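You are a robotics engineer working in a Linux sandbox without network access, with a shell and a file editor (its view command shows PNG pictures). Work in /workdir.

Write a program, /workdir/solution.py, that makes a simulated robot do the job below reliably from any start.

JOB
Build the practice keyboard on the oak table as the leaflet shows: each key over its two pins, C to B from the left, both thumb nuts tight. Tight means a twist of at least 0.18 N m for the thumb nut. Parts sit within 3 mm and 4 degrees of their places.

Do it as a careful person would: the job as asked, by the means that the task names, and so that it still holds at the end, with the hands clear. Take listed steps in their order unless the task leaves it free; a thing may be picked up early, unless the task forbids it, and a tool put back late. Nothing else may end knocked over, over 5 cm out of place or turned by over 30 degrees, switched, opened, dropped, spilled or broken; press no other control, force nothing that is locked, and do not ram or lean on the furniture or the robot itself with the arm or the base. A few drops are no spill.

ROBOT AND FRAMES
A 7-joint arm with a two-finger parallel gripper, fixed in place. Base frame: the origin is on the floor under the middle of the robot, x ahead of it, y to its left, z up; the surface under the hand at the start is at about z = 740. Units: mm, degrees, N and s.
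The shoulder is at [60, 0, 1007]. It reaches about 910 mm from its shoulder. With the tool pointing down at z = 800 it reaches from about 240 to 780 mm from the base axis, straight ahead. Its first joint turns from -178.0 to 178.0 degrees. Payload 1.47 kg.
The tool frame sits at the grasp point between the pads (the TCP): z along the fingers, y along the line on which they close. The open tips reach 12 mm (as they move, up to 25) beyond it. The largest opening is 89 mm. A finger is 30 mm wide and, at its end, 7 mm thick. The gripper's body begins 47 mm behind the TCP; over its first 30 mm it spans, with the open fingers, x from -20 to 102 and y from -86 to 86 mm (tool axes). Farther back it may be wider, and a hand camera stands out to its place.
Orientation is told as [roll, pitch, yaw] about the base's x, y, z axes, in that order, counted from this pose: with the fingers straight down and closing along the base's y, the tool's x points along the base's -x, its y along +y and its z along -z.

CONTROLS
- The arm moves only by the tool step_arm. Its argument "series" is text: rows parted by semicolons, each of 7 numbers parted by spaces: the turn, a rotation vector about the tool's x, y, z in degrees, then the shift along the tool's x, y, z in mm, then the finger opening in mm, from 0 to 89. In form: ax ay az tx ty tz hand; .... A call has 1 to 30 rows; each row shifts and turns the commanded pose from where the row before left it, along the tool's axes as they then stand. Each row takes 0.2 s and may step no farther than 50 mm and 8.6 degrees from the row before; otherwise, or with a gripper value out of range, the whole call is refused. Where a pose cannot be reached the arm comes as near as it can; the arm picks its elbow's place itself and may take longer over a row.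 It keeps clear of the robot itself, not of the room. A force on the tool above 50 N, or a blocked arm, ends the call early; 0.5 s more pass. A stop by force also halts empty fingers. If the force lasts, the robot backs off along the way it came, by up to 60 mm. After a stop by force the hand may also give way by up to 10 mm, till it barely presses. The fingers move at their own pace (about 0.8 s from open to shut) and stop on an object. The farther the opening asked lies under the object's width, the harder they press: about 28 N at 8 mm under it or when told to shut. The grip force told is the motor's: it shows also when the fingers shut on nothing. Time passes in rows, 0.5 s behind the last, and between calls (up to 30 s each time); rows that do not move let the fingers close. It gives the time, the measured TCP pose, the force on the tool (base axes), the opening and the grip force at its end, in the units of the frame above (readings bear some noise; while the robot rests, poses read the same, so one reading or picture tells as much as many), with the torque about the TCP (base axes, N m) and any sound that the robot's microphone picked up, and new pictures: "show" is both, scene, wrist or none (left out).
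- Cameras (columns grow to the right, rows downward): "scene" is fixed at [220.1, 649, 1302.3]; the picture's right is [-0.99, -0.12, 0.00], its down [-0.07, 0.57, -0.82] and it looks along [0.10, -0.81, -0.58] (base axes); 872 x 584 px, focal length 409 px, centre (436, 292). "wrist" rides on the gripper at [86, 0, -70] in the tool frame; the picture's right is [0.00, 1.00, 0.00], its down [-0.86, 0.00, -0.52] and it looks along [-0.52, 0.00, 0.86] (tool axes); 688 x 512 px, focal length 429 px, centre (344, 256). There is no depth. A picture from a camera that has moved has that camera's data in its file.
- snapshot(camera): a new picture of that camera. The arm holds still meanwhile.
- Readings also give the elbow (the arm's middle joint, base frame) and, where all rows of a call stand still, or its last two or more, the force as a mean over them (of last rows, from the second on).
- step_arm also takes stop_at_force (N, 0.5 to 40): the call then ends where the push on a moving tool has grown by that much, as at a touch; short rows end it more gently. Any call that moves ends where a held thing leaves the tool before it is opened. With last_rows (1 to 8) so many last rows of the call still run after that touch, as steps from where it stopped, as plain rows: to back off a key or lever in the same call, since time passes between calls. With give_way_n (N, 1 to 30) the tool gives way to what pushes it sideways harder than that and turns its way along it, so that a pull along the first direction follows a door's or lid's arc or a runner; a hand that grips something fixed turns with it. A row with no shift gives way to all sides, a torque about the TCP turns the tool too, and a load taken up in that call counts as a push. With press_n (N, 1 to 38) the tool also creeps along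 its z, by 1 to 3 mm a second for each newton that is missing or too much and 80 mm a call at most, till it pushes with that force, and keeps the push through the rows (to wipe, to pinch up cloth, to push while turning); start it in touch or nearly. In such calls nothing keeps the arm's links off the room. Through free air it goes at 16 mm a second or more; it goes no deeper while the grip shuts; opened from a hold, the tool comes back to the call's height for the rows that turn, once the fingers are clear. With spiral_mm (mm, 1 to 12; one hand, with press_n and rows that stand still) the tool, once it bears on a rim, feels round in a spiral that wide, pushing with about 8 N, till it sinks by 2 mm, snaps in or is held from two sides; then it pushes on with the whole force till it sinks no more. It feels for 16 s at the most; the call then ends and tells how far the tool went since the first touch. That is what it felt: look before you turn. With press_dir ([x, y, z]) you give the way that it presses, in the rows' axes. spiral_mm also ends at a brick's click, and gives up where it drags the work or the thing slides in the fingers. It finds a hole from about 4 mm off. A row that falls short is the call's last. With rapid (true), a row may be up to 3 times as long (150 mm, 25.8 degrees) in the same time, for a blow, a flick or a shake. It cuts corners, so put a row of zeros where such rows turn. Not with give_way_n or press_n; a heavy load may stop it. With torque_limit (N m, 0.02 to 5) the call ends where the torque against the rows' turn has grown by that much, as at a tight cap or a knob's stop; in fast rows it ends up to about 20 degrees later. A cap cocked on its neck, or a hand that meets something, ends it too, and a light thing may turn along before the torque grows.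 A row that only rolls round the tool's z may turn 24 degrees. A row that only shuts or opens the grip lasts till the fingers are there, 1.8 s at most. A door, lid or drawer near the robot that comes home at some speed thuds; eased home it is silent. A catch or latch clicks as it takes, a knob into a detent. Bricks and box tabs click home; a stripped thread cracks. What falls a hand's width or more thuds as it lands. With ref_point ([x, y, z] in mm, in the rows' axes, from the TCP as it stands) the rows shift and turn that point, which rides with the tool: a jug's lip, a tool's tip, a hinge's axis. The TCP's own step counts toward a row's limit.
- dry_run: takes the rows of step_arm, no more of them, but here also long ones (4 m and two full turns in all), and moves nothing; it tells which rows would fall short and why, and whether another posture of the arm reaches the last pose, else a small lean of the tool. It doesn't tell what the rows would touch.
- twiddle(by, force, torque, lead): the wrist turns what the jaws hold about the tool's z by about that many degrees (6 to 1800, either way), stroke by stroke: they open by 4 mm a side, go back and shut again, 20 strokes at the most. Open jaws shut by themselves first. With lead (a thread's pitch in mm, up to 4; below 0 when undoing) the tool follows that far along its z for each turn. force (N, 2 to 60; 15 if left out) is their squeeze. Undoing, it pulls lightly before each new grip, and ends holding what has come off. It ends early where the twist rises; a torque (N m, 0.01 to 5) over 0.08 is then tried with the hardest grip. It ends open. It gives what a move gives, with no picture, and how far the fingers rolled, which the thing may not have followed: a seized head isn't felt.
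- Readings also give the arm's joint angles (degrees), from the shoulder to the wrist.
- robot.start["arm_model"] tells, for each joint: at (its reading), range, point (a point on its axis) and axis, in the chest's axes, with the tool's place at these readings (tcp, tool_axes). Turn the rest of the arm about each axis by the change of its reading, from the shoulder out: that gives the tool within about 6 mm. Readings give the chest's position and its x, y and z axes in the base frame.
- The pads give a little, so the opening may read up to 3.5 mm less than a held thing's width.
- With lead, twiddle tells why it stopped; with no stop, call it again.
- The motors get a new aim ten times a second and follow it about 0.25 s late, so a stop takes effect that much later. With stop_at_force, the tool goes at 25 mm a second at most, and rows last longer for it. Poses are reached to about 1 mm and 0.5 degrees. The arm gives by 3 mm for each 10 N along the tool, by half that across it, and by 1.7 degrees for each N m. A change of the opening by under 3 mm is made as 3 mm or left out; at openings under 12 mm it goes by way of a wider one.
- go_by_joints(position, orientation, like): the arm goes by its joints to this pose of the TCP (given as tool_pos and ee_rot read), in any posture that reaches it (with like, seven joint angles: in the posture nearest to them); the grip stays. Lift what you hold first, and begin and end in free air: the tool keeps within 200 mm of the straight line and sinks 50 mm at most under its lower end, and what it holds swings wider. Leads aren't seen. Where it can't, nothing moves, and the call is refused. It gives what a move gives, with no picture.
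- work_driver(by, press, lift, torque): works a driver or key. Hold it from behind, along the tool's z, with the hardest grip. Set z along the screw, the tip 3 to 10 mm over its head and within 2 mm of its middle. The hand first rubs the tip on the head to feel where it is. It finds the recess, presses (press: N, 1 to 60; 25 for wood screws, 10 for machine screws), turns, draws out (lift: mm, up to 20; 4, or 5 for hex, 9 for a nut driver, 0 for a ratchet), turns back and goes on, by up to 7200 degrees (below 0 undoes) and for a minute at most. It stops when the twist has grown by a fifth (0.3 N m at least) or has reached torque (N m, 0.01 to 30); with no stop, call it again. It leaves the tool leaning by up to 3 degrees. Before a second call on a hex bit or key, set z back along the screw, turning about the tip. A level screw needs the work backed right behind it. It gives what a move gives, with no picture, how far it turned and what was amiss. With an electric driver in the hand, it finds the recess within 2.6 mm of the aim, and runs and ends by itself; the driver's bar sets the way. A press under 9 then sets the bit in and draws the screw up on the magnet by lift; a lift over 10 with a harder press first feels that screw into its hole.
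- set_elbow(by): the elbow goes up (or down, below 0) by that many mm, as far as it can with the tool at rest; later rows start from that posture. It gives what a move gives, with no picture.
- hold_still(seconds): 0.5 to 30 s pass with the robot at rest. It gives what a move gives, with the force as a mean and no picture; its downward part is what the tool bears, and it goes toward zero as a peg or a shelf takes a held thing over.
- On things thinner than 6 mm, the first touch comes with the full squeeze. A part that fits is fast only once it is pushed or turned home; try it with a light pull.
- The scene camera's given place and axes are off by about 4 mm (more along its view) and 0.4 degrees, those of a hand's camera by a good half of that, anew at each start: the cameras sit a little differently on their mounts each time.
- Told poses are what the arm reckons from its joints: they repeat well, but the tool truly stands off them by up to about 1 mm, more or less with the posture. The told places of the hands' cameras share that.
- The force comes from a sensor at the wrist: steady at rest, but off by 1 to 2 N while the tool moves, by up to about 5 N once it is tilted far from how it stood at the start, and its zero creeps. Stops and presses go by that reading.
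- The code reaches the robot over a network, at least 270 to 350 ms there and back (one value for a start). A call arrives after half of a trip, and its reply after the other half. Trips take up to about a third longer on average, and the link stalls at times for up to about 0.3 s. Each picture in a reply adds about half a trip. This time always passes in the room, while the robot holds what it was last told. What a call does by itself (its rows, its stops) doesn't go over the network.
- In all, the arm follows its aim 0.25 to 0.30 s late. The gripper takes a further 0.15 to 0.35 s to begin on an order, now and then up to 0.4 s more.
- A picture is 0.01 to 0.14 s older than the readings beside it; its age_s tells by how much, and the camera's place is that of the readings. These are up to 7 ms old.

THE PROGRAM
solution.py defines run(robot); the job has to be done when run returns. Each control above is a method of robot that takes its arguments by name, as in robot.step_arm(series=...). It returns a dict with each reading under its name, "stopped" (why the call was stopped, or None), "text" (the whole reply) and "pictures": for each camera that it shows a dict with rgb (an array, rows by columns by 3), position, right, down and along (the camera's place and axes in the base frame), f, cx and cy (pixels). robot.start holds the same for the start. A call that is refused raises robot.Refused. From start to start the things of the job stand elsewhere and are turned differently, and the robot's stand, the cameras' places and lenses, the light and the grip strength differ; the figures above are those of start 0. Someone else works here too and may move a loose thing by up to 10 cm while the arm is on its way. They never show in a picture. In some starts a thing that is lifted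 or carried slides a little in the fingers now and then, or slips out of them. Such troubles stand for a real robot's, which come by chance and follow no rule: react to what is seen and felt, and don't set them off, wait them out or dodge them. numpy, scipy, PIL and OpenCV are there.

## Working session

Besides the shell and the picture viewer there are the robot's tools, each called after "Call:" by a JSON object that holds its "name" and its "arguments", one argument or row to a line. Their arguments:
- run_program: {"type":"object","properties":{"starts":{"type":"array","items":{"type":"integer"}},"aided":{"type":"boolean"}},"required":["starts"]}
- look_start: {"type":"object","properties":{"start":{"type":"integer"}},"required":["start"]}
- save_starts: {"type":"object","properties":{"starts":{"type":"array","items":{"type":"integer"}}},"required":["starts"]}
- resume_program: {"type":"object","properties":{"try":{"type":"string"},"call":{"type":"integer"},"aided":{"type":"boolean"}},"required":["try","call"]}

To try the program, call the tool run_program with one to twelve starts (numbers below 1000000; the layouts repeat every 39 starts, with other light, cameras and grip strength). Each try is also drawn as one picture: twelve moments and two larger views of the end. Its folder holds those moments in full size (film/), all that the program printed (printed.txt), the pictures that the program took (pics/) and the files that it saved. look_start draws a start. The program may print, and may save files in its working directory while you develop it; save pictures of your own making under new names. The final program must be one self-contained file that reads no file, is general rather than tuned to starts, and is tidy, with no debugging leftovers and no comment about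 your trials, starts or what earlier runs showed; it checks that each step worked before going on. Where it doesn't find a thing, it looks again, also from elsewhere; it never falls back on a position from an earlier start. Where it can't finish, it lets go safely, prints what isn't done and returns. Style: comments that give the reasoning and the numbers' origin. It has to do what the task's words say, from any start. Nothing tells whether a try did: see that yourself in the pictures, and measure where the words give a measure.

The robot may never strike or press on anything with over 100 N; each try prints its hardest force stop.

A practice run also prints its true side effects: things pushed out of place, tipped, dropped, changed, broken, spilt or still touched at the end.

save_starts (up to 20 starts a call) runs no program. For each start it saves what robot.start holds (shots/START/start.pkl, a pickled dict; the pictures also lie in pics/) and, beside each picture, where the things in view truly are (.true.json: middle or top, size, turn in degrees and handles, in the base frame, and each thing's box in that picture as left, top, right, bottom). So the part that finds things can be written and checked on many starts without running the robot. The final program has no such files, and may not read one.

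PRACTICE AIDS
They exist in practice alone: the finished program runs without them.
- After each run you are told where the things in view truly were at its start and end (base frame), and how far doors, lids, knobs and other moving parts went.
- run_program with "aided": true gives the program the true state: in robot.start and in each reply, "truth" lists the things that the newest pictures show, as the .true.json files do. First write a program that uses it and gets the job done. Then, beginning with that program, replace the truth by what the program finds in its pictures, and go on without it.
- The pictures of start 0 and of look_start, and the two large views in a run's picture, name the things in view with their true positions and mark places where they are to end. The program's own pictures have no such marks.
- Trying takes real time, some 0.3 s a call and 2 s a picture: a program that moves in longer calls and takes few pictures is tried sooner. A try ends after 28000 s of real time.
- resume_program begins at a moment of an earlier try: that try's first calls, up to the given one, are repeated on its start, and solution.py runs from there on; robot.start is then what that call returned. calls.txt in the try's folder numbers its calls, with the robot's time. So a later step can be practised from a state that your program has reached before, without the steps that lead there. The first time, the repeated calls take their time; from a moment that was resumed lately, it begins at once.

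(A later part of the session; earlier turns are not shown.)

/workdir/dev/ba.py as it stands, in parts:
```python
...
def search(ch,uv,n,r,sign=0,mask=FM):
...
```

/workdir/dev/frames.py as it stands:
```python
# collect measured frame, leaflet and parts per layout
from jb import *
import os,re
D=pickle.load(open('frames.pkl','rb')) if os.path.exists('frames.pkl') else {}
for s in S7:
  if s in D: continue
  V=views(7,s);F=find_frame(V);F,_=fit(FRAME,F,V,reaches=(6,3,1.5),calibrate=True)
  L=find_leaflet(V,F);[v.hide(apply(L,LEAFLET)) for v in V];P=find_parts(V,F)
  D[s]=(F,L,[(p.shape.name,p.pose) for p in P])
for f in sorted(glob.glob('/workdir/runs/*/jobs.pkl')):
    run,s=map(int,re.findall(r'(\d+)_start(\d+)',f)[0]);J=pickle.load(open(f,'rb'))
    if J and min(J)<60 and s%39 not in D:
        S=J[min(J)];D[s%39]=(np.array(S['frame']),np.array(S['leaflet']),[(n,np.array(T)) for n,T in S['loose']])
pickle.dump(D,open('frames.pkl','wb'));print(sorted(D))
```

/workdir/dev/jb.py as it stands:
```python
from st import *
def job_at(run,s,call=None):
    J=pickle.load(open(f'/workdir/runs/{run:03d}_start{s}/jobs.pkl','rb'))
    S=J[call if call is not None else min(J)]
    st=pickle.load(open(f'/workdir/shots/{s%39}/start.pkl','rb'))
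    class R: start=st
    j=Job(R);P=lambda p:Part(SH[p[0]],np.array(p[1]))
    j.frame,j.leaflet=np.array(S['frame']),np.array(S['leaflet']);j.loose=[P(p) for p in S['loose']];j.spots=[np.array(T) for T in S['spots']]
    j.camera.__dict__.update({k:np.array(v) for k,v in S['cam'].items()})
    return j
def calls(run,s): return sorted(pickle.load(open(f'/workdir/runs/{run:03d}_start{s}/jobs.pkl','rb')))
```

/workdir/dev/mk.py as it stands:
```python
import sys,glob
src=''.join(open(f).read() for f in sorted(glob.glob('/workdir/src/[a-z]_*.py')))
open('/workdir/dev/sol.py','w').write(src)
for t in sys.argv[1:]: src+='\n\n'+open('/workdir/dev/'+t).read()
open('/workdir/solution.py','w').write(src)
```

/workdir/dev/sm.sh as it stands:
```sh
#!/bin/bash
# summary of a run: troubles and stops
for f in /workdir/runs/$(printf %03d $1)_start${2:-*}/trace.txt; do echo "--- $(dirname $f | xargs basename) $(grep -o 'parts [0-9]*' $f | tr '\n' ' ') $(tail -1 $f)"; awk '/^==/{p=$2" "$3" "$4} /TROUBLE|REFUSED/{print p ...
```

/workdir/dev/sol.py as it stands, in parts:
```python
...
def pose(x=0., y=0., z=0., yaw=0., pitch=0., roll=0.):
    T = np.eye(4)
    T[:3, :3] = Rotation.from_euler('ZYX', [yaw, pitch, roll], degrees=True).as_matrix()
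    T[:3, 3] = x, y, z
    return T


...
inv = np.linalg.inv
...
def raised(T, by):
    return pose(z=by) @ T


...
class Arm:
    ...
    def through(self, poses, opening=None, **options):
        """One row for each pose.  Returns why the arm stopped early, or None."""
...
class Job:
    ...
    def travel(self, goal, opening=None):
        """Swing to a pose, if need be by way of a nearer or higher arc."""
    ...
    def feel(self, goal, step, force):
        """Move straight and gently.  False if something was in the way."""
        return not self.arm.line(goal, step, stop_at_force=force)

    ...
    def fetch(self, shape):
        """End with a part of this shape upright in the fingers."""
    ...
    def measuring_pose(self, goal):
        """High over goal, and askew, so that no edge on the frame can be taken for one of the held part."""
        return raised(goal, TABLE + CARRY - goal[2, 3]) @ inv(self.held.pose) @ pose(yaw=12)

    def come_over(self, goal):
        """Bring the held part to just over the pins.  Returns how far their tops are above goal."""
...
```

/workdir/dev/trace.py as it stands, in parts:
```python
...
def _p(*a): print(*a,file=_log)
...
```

Call:
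{"name": "run_program", "arguments": {
  "starts": [45,56,72,75,53,51,2,4,5,7]
}}

```text
start 45: the program ran to its end; ended at 475 s after 268 calls; force stops 0; side effects: none; picture: runs/017_start45/film.png
truly, at the start (base frame, mm): red dot key middle [159.0, 576.0, 749.0], turned -130.0 degrees; orange dot key middle [349.0, 802.0, 749.0], turned -127.0 degrees; yellow dot key middle [51.0, 477.0, 749.0], turned 36.0 degrees; green dot key middle [207.0, 595.0, 749.0], turned 45.0 degrees; blue dot key middle [131.0, 477.0, 749.0], turned 45.0 degrees; purple dot key middle [276.0, 651.0, 749.0], turned 30.0 degrees; pink dot key middle [163.0, 509.0, 749.0], turned 45.0 degrees; sharp key middle [451.0, 50.0, 755.0], turned -137.0 degrees; sharp key middle [487.0, 104.0, 755.0], turned -132.0 degrees; sharp key middle [531.0, 118.0, 755.0], turned -140.0 degrees; sharp key middle [534.0, 168.0, 755.0], turned -134.0 degrees; sharp key middle [592.0, 186.0, 755.0], turned 42.0 degrees; end block middle [628.0, 216.0, 756.0], turned -133.0 degrees; end block middle [697.0, 264.0, 756.0], turned -134.0 degrees; key rail middle [255.0, 291.0, 747.0], turned -43.0 degrees; thumb nut middle [582.0, -1.0, 747.0], turned -16.0 degrees
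truly, at the end (base frame, mm): red dot key middle [358.0, 416.0, 778.0], turned -45.0 degrees; orange dot key middle [349.0, 802.0, 749.0], turned -127.0 degrees; yellow dot key middle [392.0, 383.0, 778.0], turned -45.0 degrees; green dot key middle [409.0, 367.0, 778.0], turned -45.0 degrees; blue dot key middle [425.0, 350.0, 778.0], turned -45.0 degrees; purple dot key middle [442.0, 333.0, 778.0], turned -45.0 degrees; pink dot key middle [459.0, 316.0, 778.0], turned -45.0 degrees; sharp key middle [451.0, 50.0, 755.0], turned -137.0 degrees; sharp key middle [487.0, 104.0, 755.0], turned -132.0 degrees; sharp key middle [531.0, 118.0, 755.0], turned -140.0 degrees; sharp key middle [534.0, 168.0, 755.0], turned -134.0 degrees; sharp key middle [592.0, 186.0, 755.0], turned 42.0 degrees; end block middle [628.0, 216.0, 756.0], turned -133.0 degrees; end block middle [697.0, 264.0, 756.0], turned -134.0 degrees; key rail middle [255.0, 291.0, 747.0], turned -43.0 degrees; thumb nut middle [582.0, -1.0, 747.0], turned -16.0 degrees
no D key lies ready

start 56: the program ran to its end; ended at 1329 s after 514 calls; force stops 0; side effects: none; picture: runs/017_start56/film.png
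truly, at the start (base frame, mm): red dot key middle [249.0, 637.0, 749.0], turned 45.0 degrees; orange dot key middle [380.0, 774.0, 749.0], turned 49.0 degrees; yellow dot key middle [130.0, 546.0, 749.0], turned 44.0 degrees; green dot key middle [298.0, 672.0, 749.0], turned 42.0 degrees; blue dot key middle [201.0, 548.0, 749.0], turned 45.0 degrees; purple dot key middle [340.0, 709.0, 749.0], turned 46.0 degrees; pink dot key middle [252.0, 575.0, 749.0], turned 44.0 degrees; sharp key middle [516.0, 142.0, 755.0], turned -129.0 degrees; sharp key middle [543.0, 176.0, 755.0], turned -132.0 degrees; sharp key middle [588.0, 218.0, 755.0], turned -136.0 degrees; sharp key middle [619.0, 228.0, 755.0], turned -135.0 degrees; sharp key middle [664.0, 235.0, 755.0], turned 48.0 degrees; end block middle [701.0, 269.0, 756.0], turned -138.0 degrees; end block middle [760.0, 315.0, 756.0], turned -136.0 degrees; key rail middle [337.0, 325.0, 747.0], turned -42.0 degrees; thumb nut middle [632.0, 64.0, 747.0], turned -138.0 degrees
truly, at the end (base frame, mm): red dot key middle [430.0, 486.0, 778.0], turned -45.0 degrees; orange dot key middle [447.0, 470.0, 778.0], turned -44.0 degrees; yellow dot key middle [463.0, 453.0, 778.0], turned -45.0 degrees; green dot key middle [480.0, 437.0, 778.0], turned -45.0 degrees; blue dot key middle [496.0, 420.0, 778.0], turned -45.0 degrees; purple dot key middle [513.0, 403.0, 778.0], turned -45.0 degrees; pink dot key middle [530.0, 386.0, 778.0], turned -45.0 degrees; sharp key middle [454.0, 497.0, 784.0], turned -44.0 degrees; sharp key middle [474.0, 477.0, 784.0], turned -44.0 degrees; sharp key middle [504.0, 449.0, 784.0], turned -45.0 degrees; sharp key middle [523.0, 430.0, 784.0], turned -46.0 degrees; sharp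 key middle [541.0, 410.0, 784.0], turned -45.0 degrees; end block middle [410.0, 505.0, 773.0], turned -45.0 degrees; end block middle [549.0, 368.0, 773.0], turned -45.0 degrees; key rail middle [486.0, 443.0, 796.0], turned -45.0 degrees; thumb nut middle [417.0, 512.0, 810.0], turned -136.0 degrees

start 72: the program ran to its end; ended at 1121 s after 583 calls; force stops 0; side effects: none; picture: runs/017_start72/film.png
truly, at the start (base frame, mm): red dot key middle [235.0, 568.0, 749.0], turned -134.0 degrees; orange dot key middle [355.0, 789.0, 749.0], turned -144.0 degrees; yellow dot key middle [170.0, 425.0, 749.0], turned 43.0 degrees; green dot key middle [307.0, 570.0, 749.0], turned 48.0 degrees; blue dot key middle [180.0, 490.0, 749.0], turned 47.0 degrees; purple dot key middle [341.0, 649.0, 749.0], turned 57.0 degrees; pink dot key middle [243.0, 491.0, 749.0], turned 45.0 degrees; sharp key middle [560.0, 37.0, 755.0], turned -135.0 degrees; sharp key middle [549.0, 108.0, 755.0], turned -138.0 degrees; sharp key middle [587.0, 135.0, 755.0], turned -141.0 degrees; sharp key middle [627.0, 167.0, 755.0], turned -135.0 degrees; sharp key middle [640.0, 196.0, 755.0], turned -136.0 degrees; end block middle [713.0, 184.0, 756.0], turned -136.0 degrees; end block middle [839.0, 384.0, 756.0], turned 147.0 degrees; key rail middle [380.0, 217.0, 747.0], turned -46.0 degrees; thumb nut middle [629.0, -80.0, 747.0], turned -134.0 degrees
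truly, at the end (base frame, mm): red dot key middle [429.0, 416.0, 778.0], turned -45.0 degrees; orange dot key middle [445.0, 399.0, 778.0], turned -45.0 degrees; yellow dot key middle [462.0, 383.0, 778.0], turned -45.0 degrees; green dot key middle [479.0, 367.0, 778.0], turned -46.0 degrees; blue dot key middle [496.0, 349.0, 778.0], turned -45.0 degrees; purple dot key middle [512.0, 333.0, 778.0], turned -45.0 degrees; pink dot key middle [529.0, 317.0, 778.0], turned -45.0 degrees; sharp key middle [473.0, 407.0, 784.0], turned -45.0 degrees; sharp key middle [453.0, 427.0, 784.0], turned -46.0 degrees; sharp key middle [503.0, 378.0, 784.0], turned -46.0 degrees; sharp key middle [522.0, 359.0, 784.0], turned -46.0 degrees; sharp key middle [541.0, 340.0, 784.0], turned -46.0 degrees; end block middle [410.0, 436.0, 773.0], turned -45.0 degrees; end block middle [548.0, 297.0, 773.0], turned -45.0 degrees; key rail middle [485.0, 373.0, 796.0], turned -45.0 degrees; thumb nut middle [416.0, 442.0, 811.0], turned 85.0 degrees
the thumb nut is not where it was

start 75: the program ran to its end; ended at 1204 s after 472 calls; force stops 0; side effects: none; picture: runs/017_start75/film.png
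truly, at the start (base frame, mm): red dot key middle [185.0, 659.0, 749.0], turned 44.0 degrees; orange dot key middle [357.0, 746.0, 749.0], turned 45.0 degrees; yellow dot key middle [71.0, 521.0, 749.0], turned 38.0 degrees; green dot key middle [231.0, 674.0, 749.0], turned 44.0 degrees; blue dot key middle [129.0, 547.0, 749.0], turned 48.0 degrees; purple dot key middle [284.0, 731.0, 749.0], turned 37.0 degrees; pink dot key middle [153.0, 620.0, 749.0], turned 49.0 degrees; sharp key middle [457.0, 137.0, 755.0], turned -135.0 degrees; sharp key middle [521.0, 151.0, 755.0], turned -137.0 degrees; sharp key middle [518.0, 198.0, 755.0], turned -135.0 degrees; sharp key middle [547.0, 248.0, 755.0], turned -131.0 degrees; sharp key middle [600.0, 255.0, 755.0], turned 40.0 degrees; end block middle [636.0, 276.0, 756.0], turned -135.0 degrees; end block middle [723.0, 344.0, 756.0], turned -161.0 degrees; key rail middle [280.0, 314.0, 747.0], turned -55.0 degrees; thumb nut middle [422.0, 114.0, 747.0], turned 24.0 degrees
truly, at the end (base frame, mm): red dot key middle [359.0, 487.0, 778.0], turned -45.0 degrees; orange dot key middle [375.0, 470.0, 778.0], turned -45.0 degrees; yellow dot key middle [392.0, 454.0, 778.0], turned -45.0 degrees; green dot key middle [408.0, 437.0, 778.0], turned -45.0 degrees; blue dot key middle [425.0, 421.0, 778.0], turned -45.0 degrees; purple dot key middle [442.0, 404.0, 778.0], turned -45.0 degrees; pink dot key middle [459.0, 387.0, 778.0], turned -45.0 degrees; sharp key middle [383.0, 498.0, 784.0], turned -46.0 degrees; sharp key middle [403.0, 478.0, 784.0], turned -45.0 degrees; sharp key middle [432.0, 449.0, 784.0], turned -46.0 degrees; sharp key middle [451.0, 430.0, 784.0], turned -46.0 degrees; sharp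 key middle [470.0, 411.0, 784.0], turned -45.0 degrees; end block middle [339.0, 507.0, 773.0], turned -45.0 degrees; end block middle [477.0, 368.0, 773.0], turned -45.0 degrees; key rail middle [415.0, 444.0, 796.0], turned -45.0 degrees; thumb nut middle [346.0, 512.0, 810.0], turned 34.0 degrees

start 53: the program ran to its end; ended at 1352 s after 555 calls; force stops 0; side effects: none; picture: runs/017_start53/film.png
truly, at the start (base frame, mm): red dot key middle [203.0, 535.0, 749.0], turned 43.0 degrees; orange dot key middle [378.0, 766.0, 749.0], turned -92.0 degrees; yellow dot key middle [120.0, 414.0, 749.0], turned 47.0 degrees; green dot key middle [227.0, 578.0, 749.0], turned 45.0 degrees; blue dot key middle [119.0, 487.0, 749.0], turned 48.0 degrees; purple dot key middle [265.0, 654.0, 749.0], turned 42.0 degrees; pink dot key middle [177.0, 498.0, 749.0], turned 44.0 degrees; sharp key middle [484.0, 52.0, 755.0], turned -133.0 degrees; sharp key middle [501.0, 90.0, 755.0], turned -133.0 degrees; sharp key middle [510.0, 137.0, 755.0], turned -138.0 degrees; sharp key middle [567.0, 143.0, 755.0], turned -139.0 degrees; sharp key middle [582.0, 207.0, 755.0], turned -134.0 degrees; end block middle [636.0, 205.0, 756.0], turned -135.0 degrees; end block middle [742.0, 265.0, 756.0], turned 33.0 degrees; key rail middle [299.0, 218.0, 747.0], turned -48.0 degrees; thumb nut middle [612.0, -2.0, 747.0], turned -47.0 degrees
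truly, at the end (base frame, mm): red dot key middle [358.0, 416.0, 778.0], turned -45.0 degrees; orange dot key middle [375.0, 400.0, 778.0], turned -45.0 degrees; yellow dot key middle [391.0, 383.0, 778.0], turned -45.0 degrees; green dot key middle [408.0, 366.0, 778.0], turned -46.0 degrees; blue dot key middle [424.0, 350.0, 778.0], turned -45.0 degrees; purple dot key middle [441.0, 333.0, 778.0], turned -46.0 degrees; pink dot key middle [458.0, 317.0, 778.0], turned -46.0 degrees; sharp key middle [383.0, 427.0, 784.0], turned -45.0 degrees; sharp key middle [403.0, 407.0, 784.0], turned -45.0 degrees; sharp key middle [432.0, 378.0, 784.0], turned -46.0 degrees; sharp key middle [451.0, 359.0, 784.0], turned -46.0 degrees; sharp key middle [470.0, 340.0, 784.0], turned -45.0 degrees; end block middle [339.0, 436.0, 773.0], turned -45.0 degrees; end block middle [478.0, 297.0, 773.0], turned -45.0 degrees; key rail middle [414.0, 372.0, 796.0], turned 135.0 degrees; thumb nut middle [345.0, 442.0, 810.0], turned -16.0 degrees

start 51: the program ran to its end; ended at 1102 s after 400 calls; force stops 0; side effects: none; picture: runs/017_start51/film.png
truly, at the start (base frame, mm): red dot key middle [484.0, 235.0, 749.0], turned 4.0 degrees; orange dot key middle [730.0, 323.0, 749.0], turned 121.0 degrees; yellow dot key middle [334.0, 263.0, 749.0], turned 3.0 degrees; green dot key middle [545.0, 227.0, 749.0], turned 0.0 degrees; blue dot key middle [380.0, 245.0, 749.0], turned 0.0 degrees; purple dot key middle [584.0, 245.0, 749.0], turned 0.0 degrees; pink dot key middle [426.0, 233.0, 749.0], turned -1.0 degrees; sharp key middle [310.0, -263.0, 755.0], turned -179.0 degrees; sharp key middle [371.0, -259.0, 755.0], turned 178.0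 degrees; sharp key middle [410.0, -263.0, 755.0], turned -175.0 degrees; sharp key middle [449.0, -276.0, 755.0], turned -180.0 degrees; sharp key middle [491.0, -272.0, 755.0], turned -179.0 degrees; end block middle [536.0, -296.0, 756.0], turned -176.0 degrees; end block middle [711.0, -320.0, 756.0], turned 95.0 degrees; key rail middle [312.0, 7.0, 747.0], turned -86.0 degrees; thumb nut middle [315.0, -433.0, 747.0], turned 138.0 degrees
truly, at the end (base frame, mm): red dot key middle [498.0, 41.0, 778.0], turned -90.0 degrees; orange dot key middle [498.0, 17.0, 778.0], turned -90.0 degrees; yellow dot key middle [497.0, -6.0, 778.0], turned -90.0 degrees; green dot key middle [498.0, -29.0, 778.0], turned -90.0 degrees; blue dot key middle [498.0, -53.0, 778.0], turned -90.0 degrees; purple dot key middle [498.0, -76.0, 778.0], turned -90.0 degrees; pink dot key middle [498.0, -100.0, 778.0], turned -90.0 degrees; sharp key middle [523.0, 32.0, 784.0], turned -91.0 degrees; sharp key middle [523.0, 3.0, 784.0], turned -90.0 degrees; sharp key middle [523.0, -38.0, 784.0], turned -90.0 degrees; sharp key middle [523.0, -64.0, 784.0], turned -91.0 degrees; sharp key middle [524.0, -91.0, 784.0], turned -90.0 degrees; end block middle [497.0, 68.0, 773.0], turned -90.0 degrees; end block middle [498.0, -127.0, 773.0], turned -90.0 degrees; key rail middle [507.0, -29.0, 796.0], turned 90.0 degrees; thumb nut middle [506.0, 68.0, 810.0], turned 177.0 degrees

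start 2: the program crashed; ended at 10 s after 10 calls; force stops 0; side effects: none; picture: runs/017_start2/film.png
truly, at the start (base frame, mm): red dot key middle [189.0, 546.0, 749.0], turned 42.0 degrees; orange dot key middle [398.0, 609.0, 749.0], turned 46.0 degrees; yellow dot key middle [99.0, 444.0, 749.0], turned 44.0 degrees; green dot key middle [202.0, 617.0, 749.0], turned 51.0 degrees; blue dot key middle [139.0, 469.0, 749.0], turned 45.0 degrees; purple dot key middle [277.0, 657.0, 749.0], turned 40.0 degrees; pink dot key middle [163.0, 509.0, 749.0], turned 45.0 degrees; sharp key middle [451.0, 63.0, 755.0], turned -134.0 degrees; sharp key middle [480.0, 99.0, 755.0], turned -131.0 degrees; sharp key middle [522.0, 133.0, 755.0], turned -140.0 degrees; sharp key middle [544.0, 169.0, 755.0], turned -135.0 degrees; sharp key middle [590.0, 183.0, 755.0], turned -140.0 degrees; end block middle [630.0, 222.0, 756.0], turned -132.0 degrees; end block middle [715.0, 247.0, 756.0], turned 40.0 degrees; key rail middle [295.0, 237.0, 747.0], turned -41.0 degrees; thumb nut middle [576.0, -27.0, 747.0], turned -107.0 degrees
truly, at the end (base frame, mm): red dot key middle [189.0, 546.0, 749.0], turned 42.0 degrees; orange dot key middle [398.0, 609.0, 749.0], turned 46.0 degrees; yellow dot key middle [99.0, 444.0, 749.0], turned 44.0 degrees; green dot key middle [202.0, 617.0, 749.0], turned 51.0 degrees; blue dot key middle [139.0, 469.0, 749.0], turned 45.0 degrees; purple dot key middle [277.0, 657.0, 749.0], turned 40.0 degrees; pink dot key middle [163.0, 509.0, 749.0], turned 45.0 degrees; sharp key middle [451.0, 63.0, 755.0], turned -134.0 degrees; sharp key middle [480.0, 99.0, 755.0], turned -131.0 degrees; sharp key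 middle [522.0, 133.0, 755.0], turned -140.0 degrees; sharp key middle [544.0, 169.0, 755.0], turned -135.0 degrees; sharp key middle [590.0, 183.0, 755.0], turned -140.0 degrees; end block middle [630.0, 222.0, 756.0], turned -132.0 degrees; end block middle [715.0, 247.0, 756.0], turned 40.0 degrees; key rail middle [295.0, 237.0, 747.0], turned -41.0 degrees; thumb nut middle [576.0, -27.0, 747.0], turned -107.0 degrees
Traceback (most recent call last):
  File "solution.py", line 1198, in run
    try: _run(_Robot(robot))
         ~~~~^^^^^^^^^^^^^^^
  File "solution.py", line 1130, in run
    job.survey()
    ~~~~~~~~~~^^
  File "solution.py", line 818, in survey
    views += self.look_round()
             ~~~~~~~~~~~~~~~^^
  File "solution.py", line 800, in look_round
    return [self.overlook(690, toward + turn) for turn in (-42, -14, 14, 42)] \
            ~~~~~~~~~~~~~^^^^^^^^^^^^^^^^^^^^
  File "solution.py", line 794, in overlook
    self.travel(T, 89)
    ~~~~~~~~~~~^^^^^^^
  File "solution.py", line 768, in travel
    stopped = arm.through(poses + [goal], opening)
  File "solution.py", line 250, in through
    stopped = self.note(self.robot.step_arm(series='; '.join(rows), **options))
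                        ~~~~~~~~~~~~~~~~~~~^^^^^^^^^^^^^^^^^^^^^^^^^^^^^^^^^^^
  File "solution.py", line 1153, in call
    try: o=getattr(s.r,k)(**kw)
           ~~~~~~~~~~~~~~^^^^^^
Refused: row 1 steps farther than a row can; nothing moved

start 4: the program ran to its end; ended at 1109 s after 460 calls; force stops 0; side effects: none; picture: runs/017_start4/film.png
truly, at the start (base frame, mm): red dot key middle [490.0, 347.0, 749.0], turned 2.0 degrees; orange dot key middle [630.0, 372.0, 749.0], turned 2.0 degrees; yellow dot key middle [309.0, 339.0, 749.0], turned 5.0 degrees; green dot key middle [537.0, 335.0, 749.0], turned 1.0 degrees; blue dot key middle [380.0, 396.0, 749.0], turned 179.0 degrees; purple dot key middle [583.0, 361.0, 749.0], turned 1.0 degrees; pink dot key middle [434.0, 370.0, 749.0], turned -4.0 degrees; sharp key middle [307.0, -216.0, 755.0], turned -174.0 degrees; sharp key middle [361.0, -202.0, 755.0], turned -173.0 degrees; sharp key middle [419.0, -162.0, 755.0], turned -179.0 degrees; sharp key middle [463.0, -181.0, 755.0], turned 180.0 degrees; sharp key middle [492.0, -176.0, 755.0], turned -180.0 degrees; end block middle [541.0, -205.0, 756.0], turned 177.0 degrees; end block middle [604.0, -217.0, 756.0], turned 174.0 degrees; key rail middle [315.0, 17.0, 747.0], turned 89.0 degrees; thumb nut middle [357.0, -330.0, 747.0], turned 88.0 degrees
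truly, at the end (base frame, mm): red dot key middle [498.0, 141.0, 778.0], turned -90.0 degrees; orange dot key middle [498.0, 118.0, 778.0], turned -91.0 degrees; yellow dot key middle [498.0, 94.0, 778.0], turned -90.0 degrees; green dot key middle [498.0, 71.0, 778.0], turned -91.0 degrees; blue dot key middle [498.0, 47.0, 778.0], turned -91.0 degrees; purple dot key middle [498.0, 24.0, 778.0], turned -90.0 degrees; pink dot key middle [498.0, 0.0, 778.0], turned -90.0 degrees; sharp key middle [523.0, 132.0, 784.0], turned -91.0 degrees; sharp key middle [524.0, 62.0, 784.0], turned -91.0 degrees; sharp key middle [523.0, 35.0, 784.0], turned -91.0 degrees; sharp key middle [523.0, 9.0, 784.0], turned -91.0 degrees; sharp key middle [523.0, 103.0, 784.0], turned -90.0 degrees; end block middle [498.0, 168.0, 773.0], turned -90.0 degrees; end block middle [498.0, -27.0, 773.0], turned -90.0 degrees; key rail middle [507.0, 71.0, 796.0], turned -90.0 degrees; thumb nut middle [507.0, 168.0, 810.0], turned 149.0 degrees

start 5: the program ran to its end; ended at 885 s after 505 calls; force stops 0; side effects: none; picture: runs/017_start5/film.png
truly, at the start (base frame, mm): red dot key middle [469.0, 267.0, 749.0], turned 2.0 degrees; orange dot key middle [638.0, 253.0, 749.0], turned -3.0 degrees; yellow dot key middle [327.0, 278.0, 749.0], turned 0.0 degrees; green dot key middle [523.0, 242.0, 749.0], turned 1.0 degrees; blue dot key middle [380.0, 240.0, 749.0], turned 0.0 degrees; purple dot key middle [590.0, 266.0, 749.0], turned 0.0 degrees; pink dot key middle [425.0, 245.0, 749.0], turned 0.0 degrees; sharp key middle [311.0, -270.0, 755.0], turned -177.0 degrees; sharp key middle [363.0, -293.0, 755.0], turned 177.0 degrees; sharp key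 middle [421.0, -302.0, 755.0], turned 0.0 degrees; sharp key middle [456.0, -267.0, 755.0], turned -176.0 degrees; sharp key middle [492.0, -276.0, 755.0], turned -180.0 degrees; end block middle [531.0, -298.0, 756.0], turned 180.0 degrees; end block middle [672.0, -301.0, 756.0], turned 165.0 degrees; key rail middle [331.0, -32.0, 747.0], turned -85.0 degrees; thumb nut middle [386.0, -438.0, 747.0], turned -73.0 degrees
truly, at the end (base frame, mm): red dot key middle [498.0, 40.0, 778.0], turned -90.0 degrees; orange dot key middle [498.0, 17.0, 778.0], turned -90.0 degrees; yellow dot key middle [498.0, -7.0, 778.0], turned -90.0 degrees; green dot key middle [498.0, -30.0, 778.0], turned -90.0 degrees; blue dot key middle [498.0, -53.0, 778.0], turned -90.0 degrees; purple dot key middle [497.0, -77.0, 778.0], turned -90.0 degrees; pink dot key middle [498.0, -101.0, 778.0], turned -90.0 degrees; sharp key middle [523.0, 31.0, 784.0], turned -91.0 degrees; sharp key middle [523.0, 3.0, 784.0], turned -90.0 degrees; sharp key middle [523.0, -38.0, 784.0], turned -91.0 degrees; sharp key middle [523.0, -65.0, 784.0], turned -91.0 degrees; sharp key middle [523.0, -92.0, 784.0], turned -90.0 degrees; end block middle [498.0, 67.0, 773.0], turned -90.0 degrees; end block middle [499.0, -128.0, 773.0], turned -90.0 degrees; key rail middle [331.0, -32.0, 747.0], turned -85.0 degrees; thumb nut middle [386.0, -438.0, 747.0], turned -73.0 degrees
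no end block lies ready

start 7: the program ran to its end; ended at 1317 s after 569 calls; force stops 0; side effects: none; picture: runs/017_start7/film.png
truly, at the start (base frame, mm): red dot key middle [219.0, 525.0, 749.0], turned 41.0 degrees; orange dot key middle [350.0, 673.0, 749.0], turned 51.0 degrees; yellow dot key middle [117.0, 404.0, 749.0], turned 47.0 degrees; green dot key middle [280.0, 564.0, 749.0], turned 45.0 degrees; blue dot key middle [171.0, 420.0, 749.0], turned 46.0 degrees; purple dot key middle [336.0, 582.0, 749.0], turned 44.0 degrees; pink dot key middle [195.0, 472.0, 749.0], turned 44.0 degrees; sharp key middle [505.0, 21.0, 755.0], turned -136.0 degrees; sharp key middle [525.0, 53.0, 755.0], turned -139.0 degrees; sharp key middle [559.0, 82.0, 755.0], turned -136.0 degrees; sharp key middle [577.0, 134.0, 755.0], turned -137.0 degrees; sharp key middle [691.0, 235.0, 755.0], turned -134.0 degrees; end block middle [662.0, 165.0, 756.0], turned -138.0 degrees; end block middle [739.0, 254.0, 756.0], turned -137.0 degrees; key rail middle [327.0, 177.0, 747.0], turned -50.0 degrees; thumb nut middle [629.0, -56.0, 747.0], turned -82.0 degrees
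truly, at the end (base frame, mm): red dot key middle [394.0, 381.0, 778.0], turned -45.0 degrees; orange dot key middle [410.0, 364.0, 778.0], turned -45.0 degrees; yellow dot key middle [427.0, 348.0, 778.0], turned -45.0 degrees; green dot key middle [444.0, 332.0, 778.0], turned -46.0 degrees; blue dot key middle [460.0, 315.0, 778.0], turned -45.0 degrees; purple dot key middle [477.0, 298.0, 778.0], turned -45.0 degrees; pink dot key middle [494.0, 281.0, 778.0], turned -45.0 degrees; sharp key middle [418.0, 392.0, 784.0], turned -45.0 degrees; sharp key middle [438.0, 371.0, 784.0], turned -45.0 degrees; sharp key middle [467.0, 343.0, 784.0], turned -46.0 degrees; sharp key middle [487.0, 324.0, 784.0], turned -46.0 degrees; sharp key middle [506.0, 305.0, 784.0], turned -45.0 degrees; end block middle [375.0, 400.0, 773.0], turned -45.0 degrees; end block middle [514.0, 262.0, 773.0], turned -45.0 degrees; key rail middle [450.0, 337.0, 796.0], turned -45.0 degrees; thumb nut middle [381.0, 406.0, 810.0], turned -56.0 degrees
```

```bash
cd /workdir/dev; ./sm.sh 17 | cut -c1-200 | uniq -c | sed 's/^ *1 //'; python frames.py
```

```text
--- 017_start2  cpu 0.537617411
: #10 step_arm travel<overlook<look_round REFUSED row 1 steps farther than a row can; nothing moved

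--- 017_start4 parts 17 parts 5 parts 5 parts 6  cpu 8.959892548
D sharp at: #203 line<move<lift stopped in row 3: the held thing left the tool; the commanded pose is now the measured one
D sharp at:    !! TROUBLE stopped in row 3: the held thing left the tool; the commanded pose is now the measured one move<lift<fetch
D sharp at: !! stopped stopped in row 3: the held thing left the tool; the commanded pose is now the measured one move<lift<fetch
D sharp at: #216 line<move<lift stopped in row 3: the held thing left the tool; the commanded pose is now the measured one
D sharp at:    !! TROUBLE stopped in row 3: the held thing left the tool; the commanded pose is now the measured one move<lift<fetch
D sharp at: !! stopped stopped in row 3: the held thing left the tool; the commanded pose is now the measured one move<lift<fetch
A sharp at: #267 line<feel<take stopped in row 12: the force on the tool changed by as much as was asked; the commanded pose now lies on the r
A sharp at: #269 line<move<lift stopped in row 3: the held thing left the tool; the commanded pose is now the measured one
A sharp at:    !! TROUBLE stopped in row 3: the held thing left the tool; the commanded pose is now the measured one move<lift<fetch
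A sharp at: !! stopped stopped in row 3: the held thing left the tool; the commanded pose is now the measured one move<lift<fetch
[right thumb nut x1] [B key at x1] [left end block x2] [right end block x1] [key rail at x1] [left thumb nut x1] 
--- 017_start45 parts 16 parts 8 parts 10 parts 2 parts 10 parts 4 parts 9 parts 4 parts 10 parts 2 parts 10  cpu 21.06382514
      6 D key at:    !! TROUBLE no D key lies ready fetch

--- 017_start5 parts 17 parts 0 parts 1 parts 2 parts 1 parts 0 parts 2 parts 0 parts 3  cpu 13.421531159
left end block: #291 grip<set_in stopped in row 3: the held thing left the tool; the commanded pose is now the measured one
left end block:    !! TROUBLE the end block does not sit right and cannot be taken again set_in
left end block:    !! TROUBLE the end block does not go over its pins set_in
      4 left end block:    !! TROUBLE no end block lies ready fetch
[left end block x13] 
--- 017_start51 parts 17 parts 1  cpu 8.062075453
D key at: #159 line<feel<put_down stopped in row 14: the force on the tool changed by as much as was asked; the commanded pose now lies on the r
[right thumb nut x1] [left thumb nut x1] 
--- 017_start53 parts 17 parts 1 parts 5 parts 5 parts 5 parts 3  cpu 11.377318624
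D key at: #157 line<feel<put_down stopped in row 4: the force on the tool changed by as much as was asked; the commanded pose now lies on the ro
A sharp at: #268 line<feel<take stopped in row 9: the force on the tool changed by as much as was asked; the commanded pose now lies on the ro
A sharp at:    !! TROUBLE the fingers met something at the sharp take<fetch
A sharp at: #279 line<feel<take stopped in row 10: the force on the tool changed by as much as was asked; the commanded pose now lies on the r
A sharp at:    !! TROUBLE the fingers met something at the sharp take<fetch
A sharp at: #290 line<feel<take stopped in row 9: the force on the tool changed by as much as was asked; the commanded pose now lies on the ro
A sharp at:    !! TROUBLE the fingers met something at the sharp take<fetch
right end block: #360 line<feel<put_down stopped in row 4: the force on the tool changed by as much as was asked; the commanded pose now lies on the ro
[right thumb nut x5] [left end block x2] [right end block x2] [key rail at x7] [left thumb nut x1] 
--- 017_start56 parts 17 parts 2 parts 1 parts 1 parts 1 parts 4 parts 3  cpu 13.66516961
D key at: #174 line<feel<put_down stopped in row 4: the force on the tool changed by as much as was asked; the commanded pose now lies on the ro
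D key at:    !! TROUBLE no D key lies ready fetch
D key at: #195 line<feel<put_down stopped in row 3: the force on the tool changed by as much as was asked; the commanded pose now lies on the ro
left end block: #330 line<feel<put_down stopped in row 3: the force on the tool changed by as much as was asked; the commanded pose now lies on the ro
right end block: #365 line<feel<put_down stopped in row 3: the force on the tool changed by as much as was asked; the commanded pose now lies on the ro
[right thumb nut x1] [right end block x6] [left thumb nut x1] 
--- 017_start7 parts 17 parts 1 parts 1 parts 3  cpu 9.810883465
left end block:    !! TROUBLE the end block does not go over its pins set_in
left end block: #395 line<feel<put_down stopped in row 14: the force on the tool changed by as much as was asked; the commanded pose now lies on the r
right end block: #430 line<feel<put_down stopped in row 3: the force on the tool changed by as much as was asked; the commanded pose now lies on the ro
[right thumb nut x1] [left end block x13] [key rail at x5] [left thumb nut x1] 
--- 017_start72 parts 17 parts 1 parts 7 parts 2 parts 2 parts 0 parts 0 parts 0 parts 0 parts 0 parts 0 parts 0 parts 0 parts 0  cpu 14.015938205
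D key at: #157 line<feel<put_down stopped in row 4: the force on the tool changed by as much as was asked; the commanded pose now lies on the ro
F sharp at: #231 line<move<lift stopped in row 4: the held thing left the tool; the commanded pose is now the measured one
F sharp at:    !! TROUBLE stopped in row 4: the held thing left the tool; the commanded pose is now the measured one move<lift<fetch
F sharp at: !! stopped stopped in row 4: the held thing left the tool; the commanded pose is now the measured one move<lift<fetch
right end block: #367 line<feel<put_down stopped in row 14: the force on the tool changed by as much as was asked; the commanded pose now lies on the r
left thumb nut: #483 line<feel<put_down stopped in row 3: the force on the tool changed by as much as was asked; the commanded pose now lies on the ro
left thumb nut:    !! TROUBLE the thumb nut is no longer on its stud tighten
left thumb nut:    !! TROUBLE the thumb nut is not where it was take<fetch
      2 right thumb nut:    !! TROUBLE the thumb nut is not where it was take<fetch
      2 left thumb nut:    !! TROUBLE the thumb nut is not where it was take<fetch
      2 right thumb nut:    !! TROUBLE the thumb nut is not where it was take<fetch
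      2 left thumb nut:    !! TROUBLE the thumb nut is not where it was take<fetch
[A sharp at x1] [left end block x4] [right end block x8] [left thumb nut x1] 
--- 017_start75 parts 17 parts 2 parts 2 parts 2 parts 1 parts 2  cpu 13.300298023
A key at: #139 line<feel<put_down stopped in row 4: the force on the tool changed by as much as was asked; the commanded pose now lies on the ro
A key at:    !! TROUBLE the A key is not in the fingers take<fetch
A key at: #166 line<feel<put_down stopped in row 3: the force on the tool changed by as much as was asked; the commanded pose now lies on the ro
D key at: #201 line<feel<put_down stopped in row 4: the force on the tool changed by as much as was asked; the commanded pose now lies on the ro
[right thumb nut x1] [right end block x2] [left thumb nut x1] 
[1, 3, 4, 5, 6, 7, 9, 11, 12, 14, 17, 19, 24, 30, 33, 36]
```

```bash
cd /workdir/dev; cat > ins.py <<'E'
import re,sys
run,s,pat=int(sys.argv[1]),sys.argv[2],sys.argv[3]
on=False;last=''
for l in open(f'/workdir/runs/{run:03d}_start{s}/trace.txt'):
    if l.startswith('=='):
        on=pat in l
        if on: print(l.strip())
    if not on: continue
    if 'fit ' in l and 'measure<' in l:
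        m=re.search(r'moved (\[.*?\]) (\[.*?\]) (.*)',l);last='moved '+re.sub(' +',' ',m[1]+m[2])+' '+m[3]
    if 'feel<set_in' in l or 'feel<start_nut' in l:
        m=re.search(r'(#\d+).*?(\(.*?\)) F (.*?) M (.*?) w',l);print(m[1],m[2],'F',m[3],'M',m[4],'STOP' if 'stopped' in l else '',last);last=''
    if 'sits' in l or 'TROUBLE' in l or 'grip<set_in' in l: print(l.strip()[:170])
E
python ins.py 17 5 "left end block" | head -42
```

```text
== left end block at call 268
#283 (23.08 98.16 118.00 | -0.06 -0.10 -0.10) F -0.3 -0.2 -1.1 M 0.03 -0.08 0.0  moved [ 0.39 0.14 -1.3 ][ 0.13 -0.07 -0.04] [[102, 90], [24, 19], [24, 19]]
#284 (23.28 97.66 73.50 | -0.06 -0.10 -0.10) F -0.2 -0.2 -1.0 M 0.02 -0.06 0.0  
#285 t517  grip<set_in<install (23.38 97.66 73.70 | -0.06 -0.10 -0.10) F -0.3 -0.2 0.0 M 0.04 -0.02 0.0 w 33.3 0.1 q 20 17 -13 123 5 39 3
fit end block sits<set_in<install (-14.40 97.12 18.09 | 0.08 0.56 0.11) moved [-0.4  -0.88  1.09] [0.11 0.56 0.08] [[180, 82], [24, 16], [24, 19]]
#290 (22.48 97.96 74.80 | 0.04 0.10 -0.20) F 0.0 -0.4 0.0 M 0.07 0.01 0.0  
#291 t528  grip<set_in<install (22.88 98.16 74.80 | 0.04 -0.00 -0.10) F -0.3 1.2 2.1 M 0.09 -0.01 -0.01 w 0.0 21.8 q 20 16 -12 123 5 40 4 stopped in row 3: the held thing
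!! TROUBLE the end block does not sit right and cannot be taken again set_in<install<build
== left end block at call 297
#312 (22.78 97.76 116.80 | -0.36 0.30 -0.30) F 0.0 -0.4 -1.3 M 0.06 -0.04 0.0  moved [ 0.25 0.11 -1.17][ 0.34 -0.35 0.19] [[102, 87], [24, 16], [24, 24]]
#313 (23.48 98.16 96.20 | -0.36 0.10 -0.30) F -0.2 -0.4 0.2 M 0.08 -0.14 0.01 STOP 
#320 (22.48 98.06 117.30 | -0.16 0.20 -0.30) F 0.8 -0.4 -0.8 M 0.05 -0.05 0.0  moved [0. 0.05 0.03][ 0.04 0.02 -0.03] [[102, 90], [24, 17], [24, 24]]
#321 (22.58 97.76 110.10 | -0.16 0.30 -0.30) F 1.2 -0.3 0.4 M 0.05 -0.03 0.0 STOP 
#328 (22.68 97.26 116.90 | -0.36 0.40 -0.40) F 0.1 -0.2 -1.1 M 0.07 -0.03 0.0  moved [0.01 0.03 0.02][ 0.05 -0.02 -0.03] [[102, 82], [24, 17], [24, 23]]
#329 (22.98 97.46 110.10 | -0.36 0.40 -0.40) F 0.4 -0.3 0.6 M 0.05 0.01 0.0 STOP 
#336 (23.28 98.96 117.30 | -0.36 0.30 -0.40) F 0.1 -0.4 -1.2 M 0.06 -0.04 0.0  moved [-0.02 0.03 0.01][ 0.05 0.04 -0.02] [[102, 87], [24, 17], [24, 23]]
#337 (23.68 98.86 96.40 | -0.36 0.20 -0.40) F 0.0 -0.5 0.2 M 0.07 -0.12 0.01 STOP 
#344 (23.98 97.66 117.40 | 0.04 0.40 -0.50) F 0.2 -0.3 -1.2 M 0.05 -0.02 0.0  moved [ 0.1 0.04 -0.11][ 0.04 -0.19 -0.01] [[103, 90], [24, 14], [24, 23]]
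#345 (24.28 97.77 110.00 | 0.04 0.40 -0.50) F 0.2 -0.3 0.3 M 0.05 0.01 0.0 STOP 
#352 (22.18 97.26 120.40 | -0.26 0.40 -0.50) F 0.4 0.1 0.3 M 0.07 0.02 -0.01 STOP moved [-0.03 -0.05 0.05][-0.03 0.05 0.01] [[103, 85], [24, 18], [24, 22]]
#359 (22.38 98.96 117.60 | -0.26 0.10 -0.60) F 2.2 -0.3 -0.7 M 0.04 -0.13 0.0  moved [-0.03 0.04 -0.04][ 0.04 -0. -0.03] [[103, 79], [24, 16], [24, 22]]
#360 (22.38 98.86 112.70 | -0.26 0.20 -0.60) F 1.7 0.0 -1.8 M 0.02 -0.14 0.0 STOP 
#367 (23.88 97.46 118.10 | -0.36 0.30 -0.60) F 0.3 0.9 -1.4 M 0.05 -0.04 -0.03 STOP moved [0.12 0.12 0.03][ 0.23 -0.12 0.01] [[103, 77], [24, 16], [24, 22]]
#374 (23.58 98.96 117.80 | -0.16 0.30 -0.40) F 0.3 0.0 -1.0 M 0.01 0.0 0.0  moved [-0.1 -0.04 -0.04][-0.13 0.09 -0.03] [[103, 85], [24, 17], [24, 22]]
#375 (23.88 98.96 96.20 | -0.16 0.20 -0.40) F -0.2 -0.1 0.3 M 0.05 -0.07 0.01 STOP 
#382 (20.98 98.16 121.00 | -0.26 0.60 -0.50) F 0.1 -0.2 0.6 M 0.03 0.05 0.0 STOP moved [ 0.03 -0.05 0.02][-0.11 -0.04 0.02] [[103, 87], [24, 17], [24, 22]]
#389 (22.79 95.96 121.10 | -0.16 0.60 -0.50) F 0.3 -0.3 0.2 M 0.05 0.04 -0.01 STOP moved [-0.01 -0.03 -0.01][-0.01 -0. 0.02] [[103, 87], [24, 16], [24, 22]]
#396 (23.68 100.16 120.90 | -0.36 0.50 -0.60) F 0.2 -0.2 0.0 M 0.03 0.02 0.0 STOP moved [-0.02 0.04 -0.04][ 0.03 0.01 -0.04] [[103, 81], [24, 16], [24, 22]]
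#403 (25.88 97.97 121.00 | -0.16 0.50 -0.60) F -0.1 -0.3 0.5 M 0.05 0.01 0.0 STOP moved [0.03 0.02 0.03][ 0.03 -0.02 0.02] [[103, 90], [24, 15], [24, 22]]
!! TROUBLE the end block does not go over its pins set_in<install<build
== left end block at call 433
!! TROUBLE no end block lies ready fetch<install<build
== left end block at call 457
!! TROUBLE no end block lies ready fetch<install<build
== left end block at call 481
!! TROUBLE no end block lies ready fetch<install<build
== left end block at call 505
!! TROUBLE no end block lies ready fetch<install<build
```

```bash
cd /workdir/dev; python ins.py 17 7 "left end block" | cut -c1-190| head -40
```

```text
== left end block at call 283
#298 (23.25 98.43 114.88 | 0.08 0.20 -0.00) F -0.7 0.7 -1.1 M -0.06 -0.15 -0.02  moved [0.21 0.08 1.08][ 0.16 -0.24 -0.11] [[100, 77], [24, 23], [24, 21]]
#299 (23.68 98.57 108.48 | 0.18 0.30 -0.10) F -0.3 0.6 0.3 M -0.16 -0.08 -0.01 STOP 
#306 (22.48 98.64 114.98 | 0.28 0.40 -0.10) F -0.8 0.7 -0.8 M -0.08 -0.15 -0.02  moved [-0.01 -0. -0.01][ 0.04 -0.02 0.04] [[100, 76], [24, 23], [24, 21]]
#307 (22.76 98.64 108.58 | 0.28 0.40 -0.10) F -0.9 0.7 0.4 M -0.12 -0.16 -0.01 STOP 
#314 (22.62 97.37 115.38 | 0.18 0.30 -0.50) F -0.7 0.5 -1.3 M -0.04 -0.15 -0.03  moved [0.03 0.02 0.02][ 0.04 -0.05 -0.01] [[100, 79], [24, 23], [24, 23]]
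#315 (22.33 97.65 108.18 | 0.18 0.30 -0.50) F -0.7 0.8 -1.4 M -0.09 -0.13 -0.02 STOP 
#322 (23.75 98.64 115.38 | -0.02 0.40 -0.30) F -0.9 0.5 -1.1 M -0.06 -0.15 -0.01  moved [-0.04 0.02 -0.02][0.07 0.06 0.03] [[100, 75], [24, 23], [24, 23]]
#323 (23.96 98.57 108.58 | -0.02 0.40 -0.30) F -1.2 0.4 0.5 M -0.11 -0.15 -0.02 STOP 
#330 (23.68 97.44 115.68 | -0.02 0.20 -0.20) F -0.9 0.5 -1.0 M -0.06 -0.16 -0.02  moved [ 0.03 -0.02 0.09][0.01 0.02 0.01] [[100, 75], [24, 23], [24, 23]]
#331 (23.61 97.79 108.58 | -0.02 0.30 -0.20) F -0.7 0.2 0.3 M -0.11 -0.06 -0.02 STOP 
#338 (22.05 97.79 115.28 | -0.12 0.20 -0.50) F 0.8 1.8 -1.1 M 0.03 -0.23 -0.02  moved [ 0. 0.03 -0.01][ 0.05 -0.01 0. ] [[100, 75], [24, 23], [24, 24]]
#339 (21.98 98.15 109.98 | -0.12 0.30 -0.50) F 0.2 1.1 -1.4 M -0.03 -0.2 -0.01 STOP 
#346 (22.62 98.93 115.38 | 0.08 0.50 -0.50) F 0.4 -1.1 -0.4 M -0.21 -0.19 0.06  moved [-0.02 -0.03 -0.06][-0.03 -0. 0.03] [[100, 76], [24, 24], [24, 24]]
#347 (22.48 98.93 108.38 | 0.08 0.50 -0.40) F 0.3 -0.3 0.3 M -0.11 -0.17 0.03 STOP 
#354 (23.11 96.88 114.68 | -0.22 0.10 -0.30) F -0.7 0.7 -1.1 M -0.07 -0.15 -0.02  moved [ 0.02 -0.01 0.04][-0.02 -0. 0. ] [[100, 76], [24, 23], [24, 24]]
#355 (22.55 97.44 75.98 | -0.02 0.30 -0.40) F -1.8 1.4 -1.4 M -0.06 -0.14 -0.02 STOP 
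#362 (24.53 98.15 119.48 | -0.12 0.40 -0.30) F -0.8 1.0 0.3 M -0.1 -0.11 -0.03 STOP moved [-0. 0. -0.04][ 0.02 -0.01 0.02] [[100, 79], [24, 23], [24, 24]]
#369 (21.56 99.70 119.48 | -0.32 0.30 -0.30) F -0.9 0.5 0.4 M -0.09 -0.15 -0.03 STOP moved [-0.02 -0. 0. ][-0. 0.04 0.01] [[100, 75], [24, 22], [24, 24]]
#376 (21.77 96.95 114.68 | -0.22 0.20 -0.40) F -0.7 1.1 -1.0 M -0.05 -0.15 -0.04  moved [0.05 0.01 0.03][ 0.02 -0.07 -0.03] [[100, 78], [24, 23], [24, 23]]
#377 (21.91 96.95 108.58 | -0.32 0.30 -0.40) F -0.9 1.2 0.1 M -0.07 -0.12 -0.05 STOP 
#384 (24.17 99.07 118.88 | -0.02 0.30 -0.40) F -0.9 0.4 0.4 M -0.14 -0.13 -0.03 STOP moved [-0.04 -0.01 -0.05][-0.04 0.05 0.02] [[100, 75], [24, 23], [24, 24]]
#391 (24.53 96.45 119.78 | -0.22 0.20 -0.20) F -0.6 0.9 0.4 M -0.15 -0.09 -0.03 STOP moved [0.03 0.01 0.04][ 0.01 -0.03 -0.02] [[100, 76], [24, 23], [24, 24]]
!! TROUBLE the end block does not go over its pins set_in<install<build
== left end block at call 401
#416 (22.76 98.36 114.88 | -0.22 0.30 -0.10) F -0.7 0.6 -0.9 M -0.08 -0.15 -0.03  moved [ 0.56 -0.1 0.97][ 0.03 -0.17 0.11] [[99, 73], [24, 23], [24, 24]]
#417 (23.04 97.94 73.38 | -0.22 0.30 -0.10) F -0.5 0.7 -0.9 M -0.1 -0.13 -0.03  
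#418 t747  grip<set_in<install (23.04 97.94 73.48 | -0.22 0.30 -0.10) F -0.6 0.7 0.3 M -0.13 -0.09 -0.04 w 33.3 0.2 q 19 33 36 105 -25 49 23
fit end block sits<set_in<install (-14.05 97.48 17.99 | -0.06 0.17 0.06) moved [-0.05 -0.52  0.99] [ 0.06  0.17 -0.06] [[190, 124], [24, 15], [24, 21]]
```

```bash
cd /workdir/dev; cat > x1.py <<'E'
def _build(self):
    arm=self.arm
    place=[p for st in self.todo for p in st][0];goal=self.frame@place.pose
    self.fetch(place.shape);self.travel(self.measuring_pose(goal))
    for nudge,opt in ((pose(.8,.6),dict(press_n=3,spiral_mm=2)),(pose(-.9,.3),dict(press_n=5,spiral_mm=2)),(pose(2.5,1),dict(press_n=3,spiral_mm=4))):
        height=self.come_over(nudge@goal) if 0 else self.come_over(goal@nudge)
        T=goal@nudge@inv(self.held.pose)
        if self.feel(raised(T,height-16),1,3): _p('went in');continue
        for k in range(2):
            arm.through([arm.aim]*2,**opt);_p(arm.reading['text'][-400:] if 0 else arm.reading['stopped'])
            if arm.at[2,3]-T[2,3]<30: break
    self.come_over(goal)
Job.build=_build
E
python res.py 17 7 283 x1.py
```

```text
(no output)
```

Call:
{"name": "resume_program", "arguments": {
  "try": "017_start7",
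  "call": 283
}}

```text
start 7: the program ran to its end; ended at 611 s after 39 calls; force stops 0; side effects: pk end1 is still touched; picture: runs/018_start7/film.png
truly, at the start (base frame, mm): red dot key middle [219.0, 525.0, 749.0], turned 41.0 degrees; orange dot key middle [350.0, 673.0, 749.0], turned 51.0 degrees; yellow dot key middle [117.0, 404.0, 749.0], turned 47.0 degrees; green dot key middle [280.0, 564.0, 749.0], turned 45.0 degrees; blue dot key middle [171.0, 420.0, 749.0], turned 46.0 degrees; purple dot key middle [336.0, 582.0, 749.0], turned 44.0 degrees; pink dot key middle [195.0, 472.0, 749.0], turned 44.0 degrees; sharp key middle [505.0, 21.0, 755.0], turned -136.0 degrees; sharp key middle [525.0, 53.0, 755.0], turned -139.0 degrees; sharp key middle [559.0, 82.0, 755.0], turned -136.0 degrees; sharp key middle [577.0, 134.0, 755.0], turned -137.0 degrees; sharp key middle [691.0, 235.0, 755.0], turned -134.0 degrees; end block middle [662.0, 165.0, 756.0], turned -138.0 degrees; end block middle [739.0, 254.0, 756.0], turned -137.0 degrees; key rail middle [327.0, 177.0, 747.0], turned -50.0 degrees; thumb nut middle [629.0, -56.0, 747.0], turned -82.0 degrees
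truly, at the end (base frame, mm): red dot key middle [394.0, 381.0, 778.0], turned -45.0 degrees; orange dot key middle [411.0, 364.0, 778.0], turned -45.0 degrees; yellow dot key middle [428.0, 348.0, 778.0], turned -45.0 degrees; green dot key middle [444.0, 332.0, 778.0], turned -46.0 degrees; blue dot key middle [460.0, 315.0, 778.0], turned -46.0 degrees; purple dot key middle [477.0, 298.0, 778.0], turned -45.0 degrees; pink dot key middle [494.0, 281.0, 778.0], turned -45.0 degrees; sharp key middle [419.0, 392.0, 784.0], turned -45.0 degrees; sharp key middle [439.0, 372.0, 784.0], turned -45.0 degrees; sharp key middle [468.0, 343.0, 784.0], turned -46.0 degrees; sharp key middle [487.0, 324.0, 784.0], turned -46.0 degrees; sharp key middle [506.0, 305.0, 784.0], turned -45.0 degrees; end block middle [375.0, 401.0, 833.0], turned -45.0 degrees; end block middle [739.0, 254.0, 756.0], turned -137.0 degrees; key rail middle [327.0, 177.0, 747.0], turned -50.0 degrees; thumb nut middle [629.0, -56.0, 747.0], turned -82.0 degrees
```

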